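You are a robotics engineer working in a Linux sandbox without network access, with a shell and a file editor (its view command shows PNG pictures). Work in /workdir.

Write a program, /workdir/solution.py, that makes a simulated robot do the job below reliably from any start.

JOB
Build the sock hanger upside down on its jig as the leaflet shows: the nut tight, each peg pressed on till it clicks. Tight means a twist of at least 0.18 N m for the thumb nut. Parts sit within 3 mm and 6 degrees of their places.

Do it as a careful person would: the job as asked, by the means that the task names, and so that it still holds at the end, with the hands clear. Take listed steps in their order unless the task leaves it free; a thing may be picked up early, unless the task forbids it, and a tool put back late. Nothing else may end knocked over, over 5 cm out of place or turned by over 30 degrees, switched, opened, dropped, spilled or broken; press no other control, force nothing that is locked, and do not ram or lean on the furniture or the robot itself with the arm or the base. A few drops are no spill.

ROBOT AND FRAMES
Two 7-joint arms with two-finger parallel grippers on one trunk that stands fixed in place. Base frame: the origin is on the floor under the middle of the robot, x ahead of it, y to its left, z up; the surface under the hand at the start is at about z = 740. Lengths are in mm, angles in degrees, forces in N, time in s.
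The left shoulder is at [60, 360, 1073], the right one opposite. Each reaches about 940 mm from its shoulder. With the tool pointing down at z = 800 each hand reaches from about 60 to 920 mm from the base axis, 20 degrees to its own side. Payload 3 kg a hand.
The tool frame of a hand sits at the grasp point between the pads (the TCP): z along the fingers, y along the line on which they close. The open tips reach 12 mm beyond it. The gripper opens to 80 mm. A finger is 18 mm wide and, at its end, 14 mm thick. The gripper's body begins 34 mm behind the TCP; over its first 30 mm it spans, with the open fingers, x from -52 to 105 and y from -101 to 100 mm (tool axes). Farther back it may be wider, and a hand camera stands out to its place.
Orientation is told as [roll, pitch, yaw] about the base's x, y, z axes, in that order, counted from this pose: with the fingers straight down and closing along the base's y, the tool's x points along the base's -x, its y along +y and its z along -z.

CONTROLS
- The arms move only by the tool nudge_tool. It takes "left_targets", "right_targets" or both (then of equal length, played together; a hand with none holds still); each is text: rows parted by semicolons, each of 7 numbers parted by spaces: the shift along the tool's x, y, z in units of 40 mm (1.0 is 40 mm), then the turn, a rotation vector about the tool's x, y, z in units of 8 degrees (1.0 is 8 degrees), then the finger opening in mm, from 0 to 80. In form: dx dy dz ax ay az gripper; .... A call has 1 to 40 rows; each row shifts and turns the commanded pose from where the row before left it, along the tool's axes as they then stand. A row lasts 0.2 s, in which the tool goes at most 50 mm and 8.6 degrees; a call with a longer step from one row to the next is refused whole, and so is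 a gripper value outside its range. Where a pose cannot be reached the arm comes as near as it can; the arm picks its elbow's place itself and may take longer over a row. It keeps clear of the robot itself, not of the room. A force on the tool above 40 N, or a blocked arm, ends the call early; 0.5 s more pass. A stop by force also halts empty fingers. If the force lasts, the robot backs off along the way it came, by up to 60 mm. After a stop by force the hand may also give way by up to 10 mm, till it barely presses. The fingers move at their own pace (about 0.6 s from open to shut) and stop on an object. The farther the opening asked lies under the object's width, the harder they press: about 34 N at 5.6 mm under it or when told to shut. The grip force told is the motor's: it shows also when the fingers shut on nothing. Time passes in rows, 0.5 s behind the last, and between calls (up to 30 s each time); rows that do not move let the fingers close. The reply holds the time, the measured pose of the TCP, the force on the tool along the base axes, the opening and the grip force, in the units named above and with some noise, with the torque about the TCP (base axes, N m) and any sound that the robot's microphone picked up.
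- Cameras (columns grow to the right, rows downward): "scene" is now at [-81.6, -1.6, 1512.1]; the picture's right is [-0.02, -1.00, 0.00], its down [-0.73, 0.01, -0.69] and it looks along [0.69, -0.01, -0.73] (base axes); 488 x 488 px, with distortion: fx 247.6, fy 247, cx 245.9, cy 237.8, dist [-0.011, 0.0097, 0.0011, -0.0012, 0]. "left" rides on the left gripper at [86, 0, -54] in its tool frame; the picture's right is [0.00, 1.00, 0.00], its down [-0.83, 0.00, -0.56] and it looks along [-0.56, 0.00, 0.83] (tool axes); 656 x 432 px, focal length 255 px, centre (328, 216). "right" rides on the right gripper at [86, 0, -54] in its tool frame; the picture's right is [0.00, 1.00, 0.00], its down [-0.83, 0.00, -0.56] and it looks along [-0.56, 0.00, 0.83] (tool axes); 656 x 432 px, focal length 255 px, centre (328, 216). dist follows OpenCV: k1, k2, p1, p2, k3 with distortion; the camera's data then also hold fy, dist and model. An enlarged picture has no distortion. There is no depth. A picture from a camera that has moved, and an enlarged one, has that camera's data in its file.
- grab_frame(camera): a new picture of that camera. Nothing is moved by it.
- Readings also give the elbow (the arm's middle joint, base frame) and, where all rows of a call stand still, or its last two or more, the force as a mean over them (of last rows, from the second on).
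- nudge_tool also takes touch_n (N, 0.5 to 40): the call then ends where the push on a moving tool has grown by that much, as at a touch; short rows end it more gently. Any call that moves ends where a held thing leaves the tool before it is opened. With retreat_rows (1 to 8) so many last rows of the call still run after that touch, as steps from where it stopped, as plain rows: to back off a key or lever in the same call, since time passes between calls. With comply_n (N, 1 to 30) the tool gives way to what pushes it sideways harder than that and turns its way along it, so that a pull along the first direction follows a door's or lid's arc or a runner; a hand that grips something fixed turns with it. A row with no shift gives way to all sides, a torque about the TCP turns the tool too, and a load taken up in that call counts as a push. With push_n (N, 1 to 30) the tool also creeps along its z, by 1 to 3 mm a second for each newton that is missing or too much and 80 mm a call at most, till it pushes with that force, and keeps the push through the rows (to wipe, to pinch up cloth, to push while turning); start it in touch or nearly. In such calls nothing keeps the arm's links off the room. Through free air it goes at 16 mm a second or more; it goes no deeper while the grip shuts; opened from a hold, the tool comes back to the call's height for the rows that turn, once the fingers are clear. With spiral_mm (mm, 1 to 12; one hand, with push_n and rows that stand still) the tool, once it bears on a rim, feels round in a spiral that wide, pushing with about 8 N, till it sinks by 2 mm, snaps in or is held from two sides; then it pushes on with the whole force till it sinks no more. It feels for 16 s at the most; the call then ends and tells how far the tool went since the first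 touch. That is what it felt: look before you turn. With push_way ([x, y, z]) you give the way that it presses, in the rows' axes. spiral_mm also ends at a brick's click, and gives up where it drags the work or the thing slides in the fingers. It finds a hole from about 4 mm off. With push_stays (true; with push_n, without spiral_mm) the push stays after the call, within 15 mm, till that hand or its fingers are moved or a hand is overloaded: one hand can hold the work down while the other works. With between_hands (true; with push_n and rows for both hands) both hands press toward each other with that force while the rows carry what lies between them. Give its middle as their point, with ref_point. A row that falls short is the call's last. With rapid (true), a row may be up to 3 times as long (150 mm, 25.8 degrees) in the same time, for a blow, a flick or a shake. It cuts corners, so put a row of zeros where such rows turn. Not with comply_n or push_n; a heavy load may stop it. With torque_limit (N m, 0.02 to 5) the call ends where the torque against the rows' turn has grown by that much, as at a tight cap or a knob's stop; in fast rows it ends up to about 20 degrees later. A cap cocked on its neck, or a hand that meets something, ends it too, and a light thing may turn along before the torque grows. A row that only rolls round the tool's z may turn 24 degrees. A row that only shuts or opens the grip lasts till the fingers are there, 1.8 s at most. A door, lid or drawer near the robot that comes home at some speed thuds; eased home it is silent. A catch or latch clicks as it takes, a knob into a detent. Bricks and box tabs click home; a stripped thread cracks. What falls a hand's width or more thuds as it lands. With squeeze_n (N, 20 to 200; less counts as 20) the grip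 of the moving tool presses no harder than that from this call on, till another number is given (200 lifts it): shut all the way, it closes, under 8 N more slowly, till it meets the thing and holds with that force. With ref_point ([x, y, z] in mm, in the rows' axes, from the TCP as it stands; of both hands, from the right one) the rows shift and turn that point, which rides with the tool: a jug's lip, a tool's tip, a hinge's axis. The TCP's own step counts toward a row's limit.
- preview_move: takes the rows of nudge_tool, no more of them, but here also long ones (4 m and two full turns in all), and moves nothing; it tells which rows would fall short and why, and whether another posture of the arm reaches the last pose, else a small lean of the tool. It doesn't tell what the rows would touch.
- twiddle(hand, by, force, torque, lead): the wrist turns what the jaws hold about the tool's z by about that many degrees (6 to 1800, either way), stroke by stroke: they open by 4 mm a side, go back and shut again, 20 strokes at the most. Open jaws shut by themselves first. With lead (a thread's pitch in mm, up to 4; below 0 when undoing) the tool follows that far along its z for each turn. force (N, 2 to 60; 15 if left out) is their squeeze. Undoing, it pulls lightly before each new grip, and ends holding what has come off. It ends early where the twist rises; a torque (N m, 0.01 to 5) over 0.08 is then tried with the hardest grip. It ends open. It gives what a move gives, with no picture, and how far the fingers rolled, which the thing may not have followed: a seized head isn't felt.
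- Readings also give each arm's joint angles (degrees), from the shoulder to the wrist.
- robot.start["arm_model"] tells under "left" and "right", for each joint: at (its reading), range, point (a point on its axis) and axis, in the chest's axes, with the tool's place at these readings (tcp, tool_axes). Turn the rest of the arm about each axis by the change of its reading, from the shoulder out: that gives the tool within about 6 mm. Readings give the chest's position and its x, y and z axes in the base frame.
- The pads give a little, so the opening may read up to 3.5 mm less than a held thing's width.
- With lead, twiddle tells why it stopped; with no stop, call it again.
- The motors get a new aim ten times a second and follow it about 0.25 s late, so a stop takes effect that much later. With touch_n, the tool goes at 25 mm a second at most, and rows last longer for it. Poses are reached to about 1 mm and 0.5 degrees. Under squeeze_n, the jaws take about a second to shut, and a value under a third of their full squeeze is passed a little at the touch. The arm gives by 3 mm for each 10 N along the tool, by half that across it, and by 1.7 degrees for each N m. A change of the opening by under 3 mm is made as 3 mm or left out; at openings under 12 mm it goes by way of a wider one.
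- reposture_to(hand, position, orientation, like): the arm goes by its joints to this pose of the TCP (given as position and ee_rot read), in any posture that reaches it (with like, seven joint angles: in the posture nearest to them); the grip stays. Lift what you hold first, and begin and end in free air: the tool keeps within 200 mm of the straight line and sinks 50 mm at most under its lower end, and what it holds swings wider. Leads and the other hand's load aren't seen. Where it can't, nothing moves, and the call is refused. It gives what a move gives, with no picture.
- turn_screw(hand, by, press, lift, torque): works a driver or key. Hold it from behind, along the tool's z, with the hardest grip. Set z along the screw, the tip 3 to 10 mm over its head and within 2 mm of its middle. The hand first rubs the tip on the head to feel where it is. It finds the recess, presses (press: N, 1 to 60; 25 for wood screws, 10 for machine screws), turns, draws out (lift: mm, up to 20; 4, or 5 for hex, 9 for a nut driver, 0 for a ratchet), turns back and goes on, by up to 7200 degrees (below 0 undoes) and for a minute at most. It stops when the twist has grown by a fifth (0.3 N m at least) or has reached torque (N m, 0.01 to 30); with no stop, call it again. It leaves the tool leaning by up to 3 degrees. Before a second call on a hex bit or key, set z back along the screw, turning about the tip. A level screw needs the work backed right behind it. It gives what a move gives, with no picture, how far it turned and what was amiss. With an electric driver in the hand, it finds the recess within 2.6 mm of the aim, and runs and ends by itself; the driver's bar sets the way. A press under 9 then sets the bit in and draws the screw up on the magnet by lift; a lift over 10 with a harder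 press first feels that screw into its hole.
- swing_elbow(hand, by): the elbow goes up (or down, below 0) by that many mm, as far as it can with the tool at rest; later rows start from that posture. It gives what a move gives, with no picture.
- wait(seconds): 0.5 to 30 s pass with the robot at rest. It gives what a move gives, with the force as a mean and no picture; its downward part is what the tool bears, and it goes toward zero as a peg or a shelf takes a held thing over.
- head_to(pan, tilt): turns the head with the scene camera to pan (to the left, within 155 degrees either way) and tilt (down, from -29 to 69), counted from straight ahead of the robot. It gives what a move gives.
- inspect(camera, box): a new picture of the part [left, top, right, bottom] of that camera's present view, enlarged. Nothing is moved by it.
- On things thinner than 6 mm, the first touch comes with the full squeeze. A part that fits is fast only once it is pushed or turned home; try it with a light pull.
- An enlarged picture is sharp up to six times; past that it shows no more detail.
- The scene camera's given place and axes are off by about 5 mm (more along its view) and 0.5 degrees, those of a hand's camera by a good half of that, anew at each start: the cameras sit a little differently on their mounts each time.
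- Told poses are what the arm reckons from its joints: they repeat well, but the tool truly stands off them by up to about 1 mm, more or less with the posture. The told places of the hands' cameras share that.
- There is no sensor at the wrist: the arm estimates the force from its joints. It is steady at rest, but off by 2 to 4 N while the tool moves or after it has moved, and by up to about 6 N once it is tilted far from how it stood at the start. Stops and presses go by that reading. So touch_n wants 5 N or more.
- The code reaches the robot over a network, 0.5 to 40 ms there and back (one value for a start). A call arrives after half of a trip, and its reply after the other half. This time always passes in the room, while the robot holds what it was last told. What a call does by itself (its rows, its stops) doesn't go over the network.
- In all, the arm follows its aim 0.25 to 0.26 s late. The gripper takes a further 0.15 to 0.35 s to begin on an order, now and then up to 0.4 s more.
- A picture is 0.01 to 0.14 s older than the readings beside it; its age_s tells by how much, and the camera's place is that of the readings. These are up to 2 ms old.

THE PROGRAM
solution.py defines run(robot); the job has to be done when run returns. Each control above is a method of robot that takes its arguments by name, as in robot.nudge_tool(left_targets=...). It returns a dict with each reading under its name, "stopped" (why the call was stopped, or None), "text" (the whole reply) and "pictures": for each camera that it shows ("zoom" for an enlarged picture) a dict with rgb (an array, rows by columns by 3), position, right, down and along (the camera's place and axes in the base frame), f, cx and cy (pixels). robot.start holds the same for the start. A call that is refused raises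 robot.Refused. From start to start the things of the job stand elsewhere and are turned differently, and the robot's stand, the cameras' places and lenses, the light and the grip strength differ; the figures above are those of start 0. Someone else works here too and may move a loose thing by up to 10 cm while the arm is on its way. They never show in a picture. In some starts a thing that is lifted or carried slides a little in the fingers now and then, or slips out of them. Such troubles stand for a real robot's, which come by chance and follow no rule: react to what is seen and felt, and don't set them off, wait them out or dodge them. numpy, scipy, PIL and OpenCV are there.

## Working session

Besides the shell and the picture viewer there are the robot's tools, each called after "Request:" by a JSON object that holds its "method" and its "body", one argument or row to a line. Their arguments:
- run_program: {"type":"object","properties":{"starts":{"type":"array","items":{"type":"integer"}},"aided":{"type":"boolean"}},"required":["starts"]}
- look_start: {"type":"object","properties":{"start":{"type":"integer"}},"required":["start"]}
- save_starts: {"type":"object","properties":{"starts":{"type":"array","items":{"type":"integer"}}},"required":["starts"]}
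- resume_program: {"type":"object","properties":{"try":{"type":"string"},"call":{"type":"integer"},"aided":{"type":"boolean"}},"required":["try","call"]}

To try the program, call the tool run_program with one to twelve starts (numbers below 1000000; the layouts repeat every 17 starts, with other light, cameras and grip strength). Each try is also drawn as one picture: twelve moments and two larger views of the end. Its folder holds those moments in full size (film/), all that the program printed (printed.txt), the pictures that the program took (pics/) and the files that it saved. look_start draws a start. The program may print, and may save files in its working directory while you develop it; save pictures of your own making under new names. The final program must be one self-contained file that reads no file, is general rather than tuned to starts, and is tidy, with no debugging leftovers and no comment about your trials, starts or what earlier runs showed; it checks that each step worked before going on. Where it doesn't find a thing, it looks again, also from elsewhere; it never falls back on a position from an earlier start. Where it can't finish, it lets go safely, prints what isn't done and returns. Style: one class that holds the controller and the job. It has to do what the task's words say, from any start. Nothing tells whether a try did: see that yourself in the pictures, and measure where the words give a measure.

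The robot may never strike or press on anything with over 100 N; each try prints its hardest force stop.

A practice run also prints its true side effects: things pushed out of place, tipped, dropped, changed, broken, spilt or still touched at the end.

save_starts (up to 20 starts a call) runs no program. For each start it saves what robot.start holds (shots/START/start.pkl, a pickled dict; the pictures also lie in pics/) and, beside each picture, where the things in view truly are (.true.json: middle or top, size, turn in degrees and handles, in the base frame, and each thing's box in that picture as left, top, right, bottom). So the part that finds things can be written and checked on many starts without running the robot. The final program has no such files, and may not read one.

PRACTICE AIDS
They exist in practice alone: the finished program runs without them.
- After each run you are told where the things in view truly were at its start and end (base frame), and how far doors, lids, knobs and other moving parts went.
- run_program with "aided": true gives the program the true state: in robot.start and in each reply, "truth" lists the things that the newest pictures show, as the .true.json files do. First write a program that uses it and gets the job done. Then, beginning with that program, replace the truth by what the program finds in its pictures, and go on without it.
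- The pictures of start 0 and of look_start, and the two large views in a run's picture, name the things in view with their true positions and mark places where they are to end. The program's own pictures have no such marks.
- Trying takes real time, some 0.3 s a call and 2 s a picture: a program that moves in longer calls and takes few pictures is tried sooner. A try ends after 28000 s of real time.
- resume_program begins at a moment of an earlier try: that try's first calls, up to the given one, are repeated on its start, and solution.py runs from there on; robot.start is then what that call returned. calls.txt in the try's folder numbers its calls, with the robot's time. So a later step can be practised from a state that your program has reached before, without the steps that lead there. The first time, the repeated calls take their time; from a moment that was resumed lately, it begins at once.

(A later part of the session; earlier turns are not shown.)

Request:
{"method": "run_program", "body": {
  "starts": [1,2,4,5],
  "aided": true
}}

```text
start 1: the program ran to its end; ended at 988 s after 536 calls; force stops 0; side effects: none; picture: runs/025_start1/film.png
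truly, at the start (base frame, mm): hanger arm middle [622.0, 240.0, 749.0], turned -107.0 degrees; hanger arm middle [711.0, 266.0, 749.0], turned -88.0 degrees; hanger arm middle [754.0, 263.0, 749.0], turned -83.0 degrees; hanger arm middle [830.0, 133.0, 749.0], turned -74.0 degrees; clamp disc middle [882.0, 269.0, 746.0], turned -79.0 degrees; yellow hanger peg middle [670.0, -248.0, 779.0], turned -118.0 degrees; blue hanger peg middle [681.0, -322.0, 779.0], turned -118.0 degrees; yellow hanger peg middle [628.0, -328.0, 779.0], turned -118.0 degrees; blue hanger peg middle [709.0, -268.0, 779.0], turned -118.0 degrees; yellow hanger peg middle [653.0, -375.0, 779.0], turned -118.0 degrees; blue hanger peg middle [656.0, -275.0, 779.0], turned -118.0 degrees; yellow hanger peg middle [695.0, -295.0, 779.0], turned -118.0 degrees; blue hanger peg middle [614.0, -354.0, 779.0], turned -118.0 degrees; thumb nut middle [903.0, 158.0, 746.0], turned -105.0 degrees; red hanger peg middle [642.0, -301.0, 779.0], turned -118.0 degrees; peg board middle [661.0, -311.0, 749.0], turned -118.0 degrees
truly, at the end (base frame, mm): hanger arm middle [775.0, -90.0, 825.0], turned -89.0 degrees; hanger arm middle [775.0, 48.0, 825.0], turned 90.0 degrees; hanger arm middle [844.0, -23.0, 825.0], turned -2.0 degrees; hanger arm middle [706.0, -22.0, 825.0], turned -179.0 degrees; clamp disc middle [775.0, -21.0, 832.0], turned -105.0 degrees; yellow hanger peg middle [701.0, -22.0, 855.0], turned -179.0 degrees; blue hanger peg middle [657.0, -23.0, 855.0], turned -179.0 degrees; yellow hanger peg middle [849.0, -23.0, 855.0], turned -1.0 degrees; blue hanger peg middle [774.0, 97.0, 855.0], turned 91.0 degrees; yellow hanger peg middle [775.0, -95.0, 855.0], turned -89.0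 degrees; blue hanger peg middle [775.0, -139.0, 855.0], turned -89.0 degrees; yellow hanger peg middle [775.0, 53.0, 855.0], turned 90.0 degrees; thumb nut middle [775.0, -21.0, 844.0], turned -143.0 degrees; red hanger peg middle [775.0, -21.0, 881.0], turned -90.0 degrees; peg board middle [662.0, -311.0, 749.0], turned -118.0 degrees
Trouble: the arm is not where it was seen

start 2: the program ran to its end; ended at 1050 s after 571 calls; force stops 0; side effects: none; picture: runs/025_start2/film.png
truly, at the start (base frame, mm): hanger arm middle [629.0, 241.0, 749.0], turned -95.0 degrees; hanger arm middle [688.0, 176.0, 749.0], turned -75.0 degrees; hanger arm middle [740.0, 248.0, 749.0], turned -85.0 degrees; hanger arm middle [828.0, 224.0, 749.0], turned -91.0 degrees; clamp disc middle [818.0, 332.0, 746.0], turned -99.0 degrees; yellow hanger peg middle [650.0, -230.0, 779.0], turned -65.0 degrees; blue hanger peg middle [716.0, -265.0, 779.0], turned -65.0 degrees; yellow hanger peg middle [689.0, -311.0, 779.0], turned -65.0 degrees; blue hanger peg middle [690.0, -211.0, 779.0], turned -65.0 degrees; yellow hanger peg middle [742.0, -319.0, 779.0], turned -65.0 degrees; blue hanger peg middle [663.0, -257.0, 779.0], turned -65.0 degrees; yellow hanger peg middle [703.0, -238.0, 779.0], turned -65.0 degrees; blue hanger peg middle [702.0, -338.0, 779.0], turned -65.0 degrees; thumb nut middle [841.0, 118.0, 746.0], turned -110.0 degrees; red hanger peg middle [676.0, -284.0, 779.0], turned -65.0 degrees; hanger hub middle [775.0, -20.0, 806.0], turned -90.0 degrees
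truly, at the end (base frame, mm): hanger arm middle [775.0, 50.0, 825.0], turned 90.0 degrees; hanger arm middle [775.0, -88.0, 825.0], turned -90.0 degrees; hanger arm middle [844.0, -19.0, 825.0], turned 1.0 degrees; hanger arm middle [706.0, -18.0, 825.0], turned 178.0 degrees; clamp disc middle [776.0, -19.0, 832.0], turned -133.0 degrees; yellow hanger peg middle [701.0, -18.0, 855.0], turned 178.0 degrees; blue hanger peg middle [775.0, 99.0, 855.0], turned -90.0 degrees; yellow hanger peg middle [849.0, -19.0, 855.0], turned -179.0 degrees; blue hanger peg middle [657.0, -16.0, 855.0], turned 178.0 degrees; yellow hanger peg middle [775.0, -93.0, 855.0], turned 91.0 degrees; blue hanger peg middle [775.0, -137.0, 855.0], turned -89.0 degrees; yellow hanger peg middle [775.0, 55.0, 855.0], turned 90.0 degrees; thumb nut middle [775.0, -20.0, 844.0], turned -81.0 degrees; red hanger peg middle [775.0, -20.0, 881.0], turned 90.0 degrees; peg board middle [696.0, -274.0, 749.0], turned -65.0 degrees

start 4: the program ran to its end; ended at 891 s after 506 calls; force stops 0; side effects: none; picture: runs/025_start4/film.png
truly, at the start (base frame, mm): hanger arm middle [591.0, 186.0, 749.0], turned -80.0 degrees; hanger arm middle [669.0, 144.0, 749.0], turned -109.0 degrees; hanger arm middle [744.0, 221.0, 749.0], turned -95.0 degrees; hanger arm middle [827.0, 179.0, 749.0], turned -95.0 degrees; clamp disc middle [938.0, 282.0, 746.0], turned -58.0 degrees; yellow hanger peg middle [685.0, -258.0, 779.0], turned -95.0 degrees; blue hanger peg middle [724.0, -322.0, 779.0], turned -95.0 degrees; yellow hanger peg middle [678.0, -348.0, 779.0], turned -95.0 degrees; blue hanger peg middle [729.0, -262.0, 779.0], turned -95.0 degrees; yellow hanger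 peg middle [719.0, -382.0, 779.0], turned -95.0 degrees; blue hanger peg middle [683.0, -288.0, 779.0], turned -95.0 degrees; yellow hanger peg middle [727.0, -292.0, 779.0], turned -95.0 degrees; blue hanger peg middle [675.0, -378.0, 779.0], turned -95.0 degrees; thumb nut middle [882.0, 117.0, 746.0], turned -69.0 degrees; red hanger peg middle [680.0, -318.0, 779.0], turned -95.0 degrees; hanger hub middle [775.0, -20.0, 806.0], turned -90.0 degrees
truly, at the end (base frame, mm): hanger arm middle [774.0, -89.0, 825.0], turned -90.0 degrees; hanger arm middle [705.0, -20.0, 825.0], turned -180.0 degrees; hanger arm middle [774.0, 49.0, 825.0], turned 91.0 degrees; hanger arm middle [843.0, -19.0, 825.0], turned 2.0 degrees; clamp disc middle [774.0, -20.0, 832.0], turned -56.0 degrees; yellow hanger peg middle [774.0, -94.0, 855.0], turned -91.0 degrees; blue hanger peg middle [774.0, 98.0, 855.0], turned -89.0 degrees; yellow hanger peg middle [848.0, -18.0, 855.0], turned -178.0 degrees; blue hanger peg middle [656.0, -20.0, 855.0], turned -180.0 degrees; yellow hanger peg middle [701.0, -20.0, 855.0], turned 0.0 degrees; blue hanger peg middle [774.0, -138.0, 855.0], turned -90.0 degrees; yellow hanger peg middle [774.0, 54.0, 855.0], turned 90.0 degrees; thumb nut middle [775.0, -20.0, 844.0], turned -112.0 degrees; red hanger peg middle [775.0, -20.0, 881.0], turned -90.0 degrees; peg board middle [702.0, -321.0, 749.0], turned -95.0 degrees

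start 5: the program ran to its end; ended at 1030 s after 572 calls; force stops 0; side effects: none; picture: runs/025_start5/film.png
truly, at the start (base frame, mm): hanger arm middle [645.0, 235.0, 749.0], turned -108.0 degrees; hanger arm middle [713.0, 285.0, 749.0], turned -92.0 degrees; hanger arm middle [765.0, 236.0, 749.0], turned -96.0 degrees; hanger arm middle [816.0, 167.0, 749.0], turned -90.0 degrees; clamp disc middle [886.0, 267.0, 746.0], turned -96.0 degrees; yellow hanger peg middle [770.0, -261.0, 779.0], turned -93.0 degrees; blue hanger peg middle [811.0, -324.0, 779.0], turned -93.0 degrees; yellow hanger peg middle [765.0, -351.0, 779.0], turned -93.0 degrees; blue hanger peg middle [814.0, -264.0, 779.0], turned -93.0 degrees; yellow hanger peg middle [807.0, -384.0, 779.0], turned -93.0 degrees; blue hanger peg middle [768.0, -291.0, 779.0], turned -93.0 degrees; yellow hanger peg middle [812.0, -294.0, 779.0], turned -93.0 degrees; blue hanger peg middle [763.0, -381.0, 779.0], turned -93.0 degrees; thumb nut middle [912.0, 129.0, 746.0], turned -112.0 degrees; red hanger peg middle [767.0, -321.0, 779.0], turned -93.0 degrees; hanger hub middle [775.0, -20.0, 806.0], turned -90.0 degrees
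truly, at the end (base frame, mm): hanger arm middle [775.0, -90.0, 825.0], turned -90.0 degrees; hanger arm middle [773.0, 49.0, 825.0], turned 92.0 degrees; hanger arm middle [844.0, -21.0, 825.0], turned 0.0 degrees; hanger arm middle [706.0, -20.0, 825.0], turned 180.0 degrees; clamp disc middle [775.0, -20.0, 832.0], turned -125.0 degrees; yellow hanger peg middle [773.0, 54.0, 855.0], turned 93.0 degrees; blue hanger peg middle [771.0, 98.0, 855.0], turned -86.0 degrees; yellow hanger peg middle [849.0, -21.0, 855.0], turned -180.0 degrees; blue hanger peg middle [657.0, -20.0, 855.0], turned 179.0 degrees; yellow hanger peg middle [775.0, -95.0, 855.0], turned 90.0 degrees; blue hanger peg middle [775.0, -139.0, 855.0], turned -91.0 degrees; yellow hanger peg middle [701.0, -20.0, 855.0], turned 180.0 degrees; thumb nut middle [775.0, -20.0, 844.0], turned -158.0 degrees; red hanger peg middle [775.0, -20.0, 881.0], turned -89.0 degrees
Trouble: the arm slipped out of the fingers
Trouble: the hand met something on its way to the nut
```

```bash
cd /workdir/dev; python3 tr.py 025_start1 025_start2 025_start4 025_start5 | cut -c1-260 | head -150
```

```text
025_start1 
[13]arm S R12 l-0.3 
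[51]arm L0 !![56]the arm is not where it was seen S L0 l-0.3 m[91]1.9/1/q1.00 
[91]arm L20 l-0.6 
[118]arm L38 L0 l-0.1 L0 l-0.3 m[163]1.9/1/q0.96 
[163]dis L20 l-0.4 m[184]2.6/0/q0.80 
[185]nut L33 l-0.5 
[207]cla l-1.2 m[230]1.7/2/q0.94 m[231]1.6/2/q0.91 m[233]2.6/2/q0.92 yYXx [ 1.4 1.3 -0.4 2.4] yaw [1.6, 1.5, -0.6, 2.3] true hub [1.0] 
[233]red S R0 l5.8 click(15N 0.2,-0.1,-0.3) m[268]2.3/0/q0.70 
[269]yel S S R19 l5.9 click(10N -0.1,-1.1,0.7) m[306]1.5/0/q0.87 
[307]yel R15 p[315]4.5/4/q0.97 l6.8 click(20N -0.7,0.1,0.2) 
[341]yel R0 l7.1 click(24N -0.2,-0.4,-0.0) 
[373]yel R0 l7.0 click(17N 0.0,-0.6,0.1) m[403]1.7/0/q0.89 
[404]blu R40 l6.9 click(22N -0.6,-0.3,0.4) 
[439]blu R33 l6.8 click(14N -0.7,-0.2,0.7) 
[470]blu R0 l6.9 click(17N -0.6,-0.5,-0.0) 
[501]blu R0 l6.8 click(20N -0.3,-0.9,0.5) m[534]2.3/0/q0.99
025_start2 
[13]arm S R38 l-0.9 m[50]1.5/1/q0.97 
[50]arm L0 p[60]1.9/0/q0.89 l0.9 m[76]2.2/2/q0.97 
[76]arm L20 l0.8 
[101]arm L0 l0.9 
[129]dis L10 p[136]0.9/6/q0.71 l0.7 
[152]nut L46 DRAG l6.0 S L46 p[174]1.3/4/q0.70 h[179]1.8/1/q0.87 l0.5 m[191]0.4/0/q0.58 m[192]1.6/1/q0.98 
[192]cla l-1.5 m[218]1.5/2/q0.93 yYXx [ 0.4 0.5 1.3 -1.3] yaw [0.6, 0.7, 1.2, -1.7] true hub [0.0] 
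[218]red S R0 l5.4 click(12N -0.1,0.1,0.5) m[251]3.1/0/q0.66 
[252]yel S S S S S S S S S S S S S R19 l6.5 click(18N 0.2,0.5,0.6) 
[336]yel S S S S R15 l6.3 click(21N -0.0,0.4,0.0) 
[384]yel R0 l6.3 click(20N 0.2,-0.6,0.3) 
[413]yel R0 l6.8 click(24N 0.2,-0.1,-0.0) 
[445]blu S R40 l5.4 click(11N -0.4,-0.4,0.7) 
[480]blu R33 l6.5 click(20N -0.5,-1.0,0.2) 
[511]blu R0 l5.8 click(15N -0.4,0.1,-0.1) 
[540]blu R19 l5.4 click(13N -0.0,0.2,0.4)
025_start4 
[13]arm S R0 p[38]1.8/0/q0.90 l-0.6 m[54]2.1/1/q0.97 
[54]arm L0 h[68]3.3/5/q0.91 l-1.2 m[83]2.4/1/q0.99 
[83]arm L20 l-1.3 m[112]1.8/1/q0.95 
[112]arm L0 l-1.2 
[136]dis L46 p[144]0.6/3/q0.76 l-0.4 
[160]nut L27 l-1.1 
[186]cla l-0.9 m[213]1.5/2/q0.93 yYXx [0. 0.8 1.8 0.4] yaw [0.3, 1.2, 2.2, 0.8] true hub [1.0] 
[214]red S R0 l7.0 click(24N -0.1,-0.1,0.1) 
[250]yel S R19 l7.5 click(17N -0.2,-0.2,1.6) 
[287]yel R15 h[299]2.1/2/q0.78 l7.3 click(14N -0.7,0.1,1.4) 
[319]yel R0 l5.4 click(13N -0.6,0.3,-0.0) 
[346]yel R0 l6.3 click(18N -0.1,-0.2,0.0) 
[375]blu R40 l6.2 click(16N 0.2,-0.4,-0.2) m[407]2.1/0/q0.88 
[408]blu R33 m[422]3.0/1/q0.87 l5.6 click(18N -0.9,-0.4,0.1) 
[442]blu R0 l5.9 click(23N 0.2,-0.6,-0.6) 
[473]blu R0 l6.2 click(18N -0.3,0.0,-0.1) m[504]2.2/1/q0.97
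025_start5 
[13]arm S R12 !![38]the arm slipped out of the fingers S R12 l0.1 m[78]1.5/1/q0.97 
[78]arm L0 l0.1 
[103]arm L20 l0.3 
[127]arm L0 l0.2 
[152]dis L20 l0.4 
[174]nut L46 !![180]the hand met something on its way to the nut S L46 p[193]0.7/7/q0.73 l0.1 
[209]cla l-0.9 m[235]2.8/3/q0.91 yYXx [1.1 3.8 1.3 1.3] yaw [1.3, 3.7, 1.3, 1.0] true hub [1.0] l-1.7 Carm-1.0-1.0 l-1.5 yYXx [0.9 3.2 1. 0.8] yaw [1.1, 3.2, 1.0, 0.6] true hub [1.0] 
[276]red S R0 l6.8 click(24N 0.0,-0.4,-0.1) 
[316]yel S R19 l6.6 click(15N 0.0,-0.7,1.0) 
[356]yel R15 m[369]1.6/1/q0.95 l6.2 click(12N -0.1,0.5,0.8) 
[385]yel R0 m[398]1.9/2/q0.86 l7.9 click(21N -0.2,-0.4,1.5) 
[415]yel R0 m[428]2.6/2/q0.93 l7.1 click(24N 0.5,-0.2,0.4) 
[448]blu R40 l5.2 click(23N -0.8,-0.8,-1.4) 
[481]blu R33 l7.1 click(20N 0.3,-0.4,0.6) m[512]2.0/1/q0.87 
[513]blu R0 l6.0 click(14N -0.3,-0.4,0.1) m[540]2.1/1/q0.83 
[541]blu R0 l6.2 click(20N -0.0,-0.6,0.3)
```

```bash
cd /workdir/src; wc -l *; cat mk.sh; cat a_head.py b_motion.py
```

```text
  150 a_head.py
  153 b_motion.py
  166 c_camera.py
  214 d_find.py
  139 e_plan.py
  372 f_job.py
    4 mk.sh
   16 t_collect.py
   86 t_dev.py
   26 t_exp.py
 1326 total
#!/bin/sh
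cd /workdir/src; cat a_head.py b_motion.py c_camera.py d_find.py e_plan.py f_job.py > /workdir/solution.py
[ "$1" = final ] || cat t_dev.py >> /workdir/solution.py
python3 -m py_compile /workdir/solution.py && wc -l /workdir/solution.py
"""Builds the sock hanger upside down on its jig, in the order of the leaflet.

Parts are found by their colours and measured by fitting their edges in the hand cameras'
pictures. Poses are 4 x 4 matrices in the base frame; lengths are in mm, angles in degrees.
"""
from itertools import product
from types import SimpleNamespace

import cv2
import numpy as np
from numpy.linalg import inv, norm
from scipy.ndimage import gaussian_filter1d
from scipy.optimize import least_squares
from scipy.spatial import ConvexHull, cKDTree
from scipy.spatial.transform import Rotation

TABLE = 740.0
HANDS = ('left', 'right')
PEGS = ('red', 'yellow', 'blue')
COLOURS = {'jig': 'wood', 'board': 'wood', 'hub': 'white', 'arm': 'teal', 'disc': 'white', 'nut': 'black',
           'red': 'red', 'yellow': 'yellow', 'blue': 'blue'}
ENTRY = {'arm': 9.0, 'disc': 35.5, 'nut': 15.5, 'red': 9.5, 'yellow': 8.0, 'blue': 8.0}  # from first touch to seat
THREAD, PITCH, TORQUE = 8.0, 1.25, 0.28
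PLAY = 1.2  # how far the hub can turn in its slot; the nut winds it clockwise to that stop
SPLAY = 0.17  # how far a pressing hand gives outward for each mm of push
PROBES = ((0, 0), (0, 0.7), (0, -0.7), (0.8, 0), (-0.8, 0), (0.8, 1.2), (0.8, -1.2), (-0.8, 1.2), (-0.8, -1.2))
DOWN = np.diag([-1.0, 1.0, -1.0, 1.0])


def at(x=0.0, y=0.0, z=0.0):
    pose = np.eye(4)
    pose[:3, 3] = x, y, z
    return pose


def offset(step):
    """The pose for a shift and a rotation vector, six numbers in all."""
    pose = at(*step[:3])
    pose[:3, :3] = cv2.Rodrigues(np.radians(np.array(step[3:], float)))[0]
    return pose


def turn(axis, angle):
    return offset([0, 0, 0] + [angle * (axis == name) for name in 'xyz'])


def spin(pose):
    return Rotation.from_matrix(pose[:3, :3]).as_rotvec(degrees=True)


def slant(pose):
    """The angle between a pose's z axis and the vertical."""
    return np.degrees(np.arccos(np.clip(pose[2, 2], -1, 1)))


def carry(pose, points):
    return np.asarray(points, float) @ pose[:3, :3].T + pose[:3, 3]


def tool(x, y, z, side, lean=0.0):
    """A tool pose with the camera toward azimuth `side` and the fingers leaning that way."""
    return at(x, y, z) @ turn('z', side + 180) @ DOWN @ turn('y', lean)


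def block(x0, x1, y0, y1, z0, z1):
    return np.array([[x, y, z] for x in (x0, x1) for y in (y0, y1) for z in (z0, z1)], float)


def lathe(*profile, x=0.0, y=0.0, sides=24):
    """Rings round a vertical axis, one for each (radius, height)."""
    a = np.arange(sides) * 2 * np.pi / sides
    return np.vstack([np.c_[x + r * np.cos(a), y + r * np.sin(a), np.full(sides, z)] for r, z in profile])


def shape(solids=(), holes=(), lines=(), pitch=1.2):
    """Convex solids with samples along their edges.

    A sample holds its place, the edge's direction, the normals of the two faces that meet
    there, and whether the edge is sharp; a blunt edge shows only on the outline.
    """
    edges, planes, up = [], [], np.array([0.0, 0.0, 1.0])
    for solid in solids:
        hull = ConvexHull(solid)
        normals = hull.equations[:, :3]
        planes.append(np.unique(hull.equations.round(5), axis=0))
        for i, (corners, neighbours) in enumerate(zip(hull.simplices, hull.neighbors)):
            for k, j in enumerate(neighbours):
                flatness = normals[i] @ normals[j]
                if j > i and flatness < 0.99999:
                    edges.append((*solid[np.delete(corners, k)], normals[i], normals[j], flatness < 0.85))
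    edges += [(a, b, up, up, True) for rim in holes for a, b in zip(rim, np.roll(rim, 1, 0))]
    edges += [(np.array(a), np.array(b), normal, normal, True) for a, b, normal in lines]
    samples = []
    for a, b, *faces in edges:
        count = max(1, round(norm(b - a) / pitch))
        samples += [np.hstack([a + (b - a) * (i + 0.5) / count, (b - a) / norm(b - a), *faces]) for i in range(count)]
    samples = np.array(samples)
    box = np.array([samples[:, :3].min(0), samples[:, :3].max(0)])
    return SimpleNamespace(solids=list(solids), planes=planes, edges=samples, box=box, middle=box.mean(0))


def hanger_shapes():
    """Every thing of the job in its own frame: z up as built, the origin under its middle."""
    quarters = [turn('z', angle) for angle in (0, 90, 180, 270)]
    wedge = np.array([[x, y, z] for x, y in ((8.65, 8.65), (26.8, 8.65), (20, 20), (8.65, 26.8)) for z in (0, 7.1)])
    pin = lathe((3, 0), (3, 8), (2, 9), x=19, sides=12)
    bolt = lathe((4, 8.5), (4, 44), (2.8, 45.5))
    peg_body = np.array([[sx * half, sy * 5.9, z] for half, z in ((9.05, 12), (4.5, 55.7), (1, 57.4))
                         for sx in (-1, 1) for sy in (-1, 1)])
    peg = shape([lathe((6.5, 0), (6.5, 12)), peg_body])
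    return {
        'jig': shape([block(-130, 130, -22, 22, 0, 8), block(-22, 22, -130, 130, 0, 8), block(-15, 15, -22, 22, 8, 72)]
                     + [carry(q, block(62, 126, -9, 9, 8, 75.5)) for q in quarters], pitch=3),
        'hub': shape([lathe((29, -3.5), (29, 0)), lathe((6.5, 0), (6.5, 8.5)), bolt]
                     + [carry(q, solid) for q in quarters for solid in (wedge, pin)]),
        'board': shape([block(-80, 80, -42, 42, 0, 10)], pitch=3),
        'arm': shape([block(-61, 61, -8, 8, 0, 10)]
                     + [lathe((2.45, 10), (2.45, 17.3), (1.8, 18), x=x, sides=12) for x in (5, 49)],
                     [lathe((3.55, 10), x=-50)]),
        'disc': shape([lathe((27, 0), (27, 4), sides=48), lathe((10, 4), (10, 12))], [lathe((4.8, 12))]),
        'nut': shape([lathe((14.9, 0), (14.9, 12), sides=36)], [lathe((4.4, 12))]),
        **{colour: peg for colour in PEGS},
    }


def resting_poses(kind):
    """How a thing can lie on a level top, each with the turn after which it looks the same."""
    if kind in PEGS:
        return [(np.eye(4), 180), (at(z=6.5) @ turn('x', 90), 360), (at(z=10.25) @ turn('y', 96), 360)]
    return {
        'jig': [(np.eye(4), 90)],
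        'board': [(np.eye(4), 180)],
        'arm': [(np.eye(4), 360), (at(z=8) @ turn('x', 90), 360), (at(z=8) @ turn('x', -90), 360)],
        'disc': [(np.eye(4), 1), (at(z=12) @ turn('x', 180), 1)],
        'nut': [(np.eye(4), 1), (at(z=14.9) @ turn('x', 90), 180)],
    }[kind]


def hand_boxes(opening):
    """Boxes round the fingers, body, camera and flange, as (low corner, high corner) in the tool frame."""
    gap = opening / 2
    boxes = [((-20, -100, -50), (20, 100, -34)), ((-32, -100, -100), (32, 100, -50)),
             ((-52, -16, -84), (-30, 16, -47)), ((70, -14, -72), (104, 14, -38)),
             ((20, -14, -100), (80, 14, -62)), ((-46, -46, -260), (46, 46, -100))]
    for x, near, far, z0, z1 in ((8.8, 0, 14.4, -6, 8), (5.5, 0, 14.4, 8, 12), (10, 5, 23, -18, -6),
                                 (11, 10, 34, -34, -18)):
        boxes += [((-x, gap + near, z0), (x, gap + far, z1)), ((-x, -gap - far, z0), (x, -gap - near, z1))]
    return np.array(boxes, float)


class HangerBuilder:
    """Controls the two arms and their cameras, and does the job with them."""

    def __init__(self, robot):
        self.robot = robot
        self.state = robot.start
        self.arms = robot.start['arm_model']
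        self.chest = np.array(robot.start['chest position'], float)
        self.shapes = hanger_shapes()
        self.opening = {hand: 80.0 for hand in HANDS}
        self.lens = {hand: robot.start['pictures'][hand] for hand in HANDS}
        self.mount = {hand: inv(self.tcp(hand)) @ self.camera_pose(self.lens[hand]) for hand in HANDS}
        self.parked = set()
        self.loose = []
        self.built = []
        self.jig = self.hub = self.home = self.held = None
        self.pressing = {}
        self.clicked = False

    # ---- kinematics

    def tcp(self, hand):
        pose = at(*self.state[hand + '_position'])
        pose[:3, :3] = Rotation.from_euler('xyz', self.state[hand + '_ee_rot'], degrees=True).as_matrix()
        return pose @ DOWN

    def shoulder(self, hand):
        return self.chest + self.arms[hand]['point'][0]

    def bearing(self, hand, point):
        x, y = np.array(point[:2]) - self.shoulder(hand)[:2]
        return np.degrees(np.arctan2(y, x))

    def forward(self, hand, angles):
        arm, pose = self.arms[hand], at(*self.chest)
        for axis, point, zero, angle in zip(arm['axis'], arm['point'], arm['at'], angles):
            joint = offset([0, 0, 0, *np.array(axis) / norm(axis) * (angle - zero)])
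            joint[:3, 3] = point - joint[:3, :3] @ point
            pose = pose @ joint
        end = at(*arm['tcp'])
        end[:3, :3] = Rotation.from_matrix(np.array(arm['tool_axes']).T).as_matrix()
        return pose @ end

    def stretch(self, hand, pose):
        """The reach to spare at a tool pose, the last joint's rough angle, and the wrist's place."""
        x, y, z = carry(inv(pose), self.shoulder(hand)) + [0, 0, 207]
        spare = 719.4 - np.hypot(z, np.hypot(x, y) - 88)
        roll = np.degrees(np.arctan2(-y, x)) * (1 if hand == 'right' else -1)
        wrist = carry(pose, [*88 * np.array([x, y]) / np.hypot(x, y), -207])
        return spare, (roll + 225) % 360 - 225, wrist

    def posture(self, hand, pose):
        """Joint angles for a tool pose with the elbow up, and by how much they miss it."""
        limits = np.array(self.arms[hand]['range'], float) + [4, -4]
        limits[3, 0] = 30
        heading = self.bearing(hand, pose[:3, 3]) * (1 if hand == 'right' else -1)
        guess = np.clip([heading, 45, 0, 80, 0, 55, self.stretch(hand, pose)[1]], limits[:, 0] + 1, limits[:, 1] - 1)

        def error(angles):
            miss = inv(pose) @ self.forward(hand, angles)
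            return np.r_[miss[:3, 3], 300 * cv2.Rodrigues(miss[:3, :3])[0].ravel(), 0.003 * angles[2]]

        result = least_squares(error, guess, bounds=limits.T, max_nfev=60)
        return result.x, norm(result.fun[:6])

    def within_reach(self, hand, pose):
        """The pose, drawn toward the shoulder as far as the arm's length asks."""
        back = -turn('z', self.bearing(hand, pose[:3, 3]))[:3, 0]
        for _ in range(200):
            if self.stretch(hand, pose)[0] > 4:
                break
            pose = at(*2 * back) @ pose
        return pose

    # ---- motion

    def move(self, hand, *poses, pace=45.0, rest=0, **options):
        """Take the tool along straight lines through the poses; tell whether a touch ended the move."""
        here, steps = self.pressing.pop(hand, self.tcp(hand)) if poses else None, []
        for pose in poses:
            leg = inv(here) @ pose
            count = int(max(norm(leg[:3, 3]) / pace, norm(spin(leg)) / 8.2)) + 1
            for i in range(count):
                axes = offset([0, 0, 0, *spin(leg) * i / count])[:3, :3]
                steps.append([*axes.T @ leg[:3, 3] / count / 40, *spin(leg) / count / 8])
            here = pose
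        rows = [' '.join('%.5f' % value for value in [*step, self.opening[hand]]) for step in steps + [[0] * 6] * rest]
        for first in range(0, len(rows), 40):
            self.state = self.robot.nudge_tool(**{hand + '_targets': ';'.join(rows[first:first + 40])}, **options)
            self.clicked |= any(sound in str(self.state.get('heard')) for sound in ('snap', 'click'))
            stop = self.state['stopped'] or ''
            if self.held and ('left the tool' in stop or self.state[hand + '_grip_width'] < self.held.width - 5):
                kind, self.held = self.held.kind, None
                raise RuntimeError('the %s slipped out of the fingers' % self.title(kind))
            if any('out of reach' in key for key in self.state):
                raise RuntimeError('the %s arm fell short of a pose' % hand)
            if stop and not options:
                raise RuntimeError('the %s arm was stopped: %s' % (hand, stop))
            if stop:
                return True
        if options and poses:
            self.pressing[hand] = poses[-1]
        return False

    def grip(self, hand, opening):
        self.opening[hand] = opening
        self.move(hand, rest=1)
        return self.state[hand + '_grip_width']

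    def safe(self, hand, pose):
        """The pose, raised till the hand and its load pass over all that stands on the table."""
        points = self.corners(hand_boxes(80))
        if self.held:
            points = np.vstack([points, carry(self.held.in_hand, np.vstack(self.shapes[self.held.kind].solids))])
        top = max([TABLE + 121] + [self.cloud(thing)[:, 2].max() for thing in self.built + self.loose])
        return self.within_reach(hand, at(z=max(0, top + 22 - carry(pose, points)[:, 2].min())) @ pose)

    def travel(self, hand, goal, opening=None):
        """Bring a hand to a pose over the table, with the other one out of the way."""
        self.park(*set(HANDS) - {hand})
        self.parked.discard(hand)
        self.swing(hand, goal, opening)

    def swing(self, hand, goal, opening):
        """Go up, across on a path that suits the joints, and down to the goal."""
        start, end = self.safe(hand, self.tcp(hand)), self.safe(hand, goal)
        if start[2, 3] > self.tcp(hand)[2, 3] + 1:
            self.move(hand, start)
        if opening is not None:
            self.opening[hand] = opening
        first, last = np.array(self.state[hand + '_joint angles']), self.posture(hand, end)[0]
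        count = int(np.abs(last - first).max() / 7) + 2
        path = [self.safe(hand, self.forward(hand, first + (last - first) * i / count)) for i in range(1, count)]
        self.move(hand, *path, end)
        self.move(hand, goal, pace=30, rest=2)

    def park(self, *hands):
        for hand in hands:
            if hand not in self.parked:
                self.swing(hand, tool(430, 430 if hand == 'left' else -430, 1050, 180), 80)
                self.parked.add(hand)

    @staticmethod
    def corners(boxes):
        return np.vstack([block(*box.T.ravel()) for box in boxes])

    def cloud(self, thing):
        return carry(thing.pose, self.shapes[thing.kind].edges[::2, :3])

    @staticmethod
    def title(kind):
        return kind + ' peg' if kind in PEGS else kind
```

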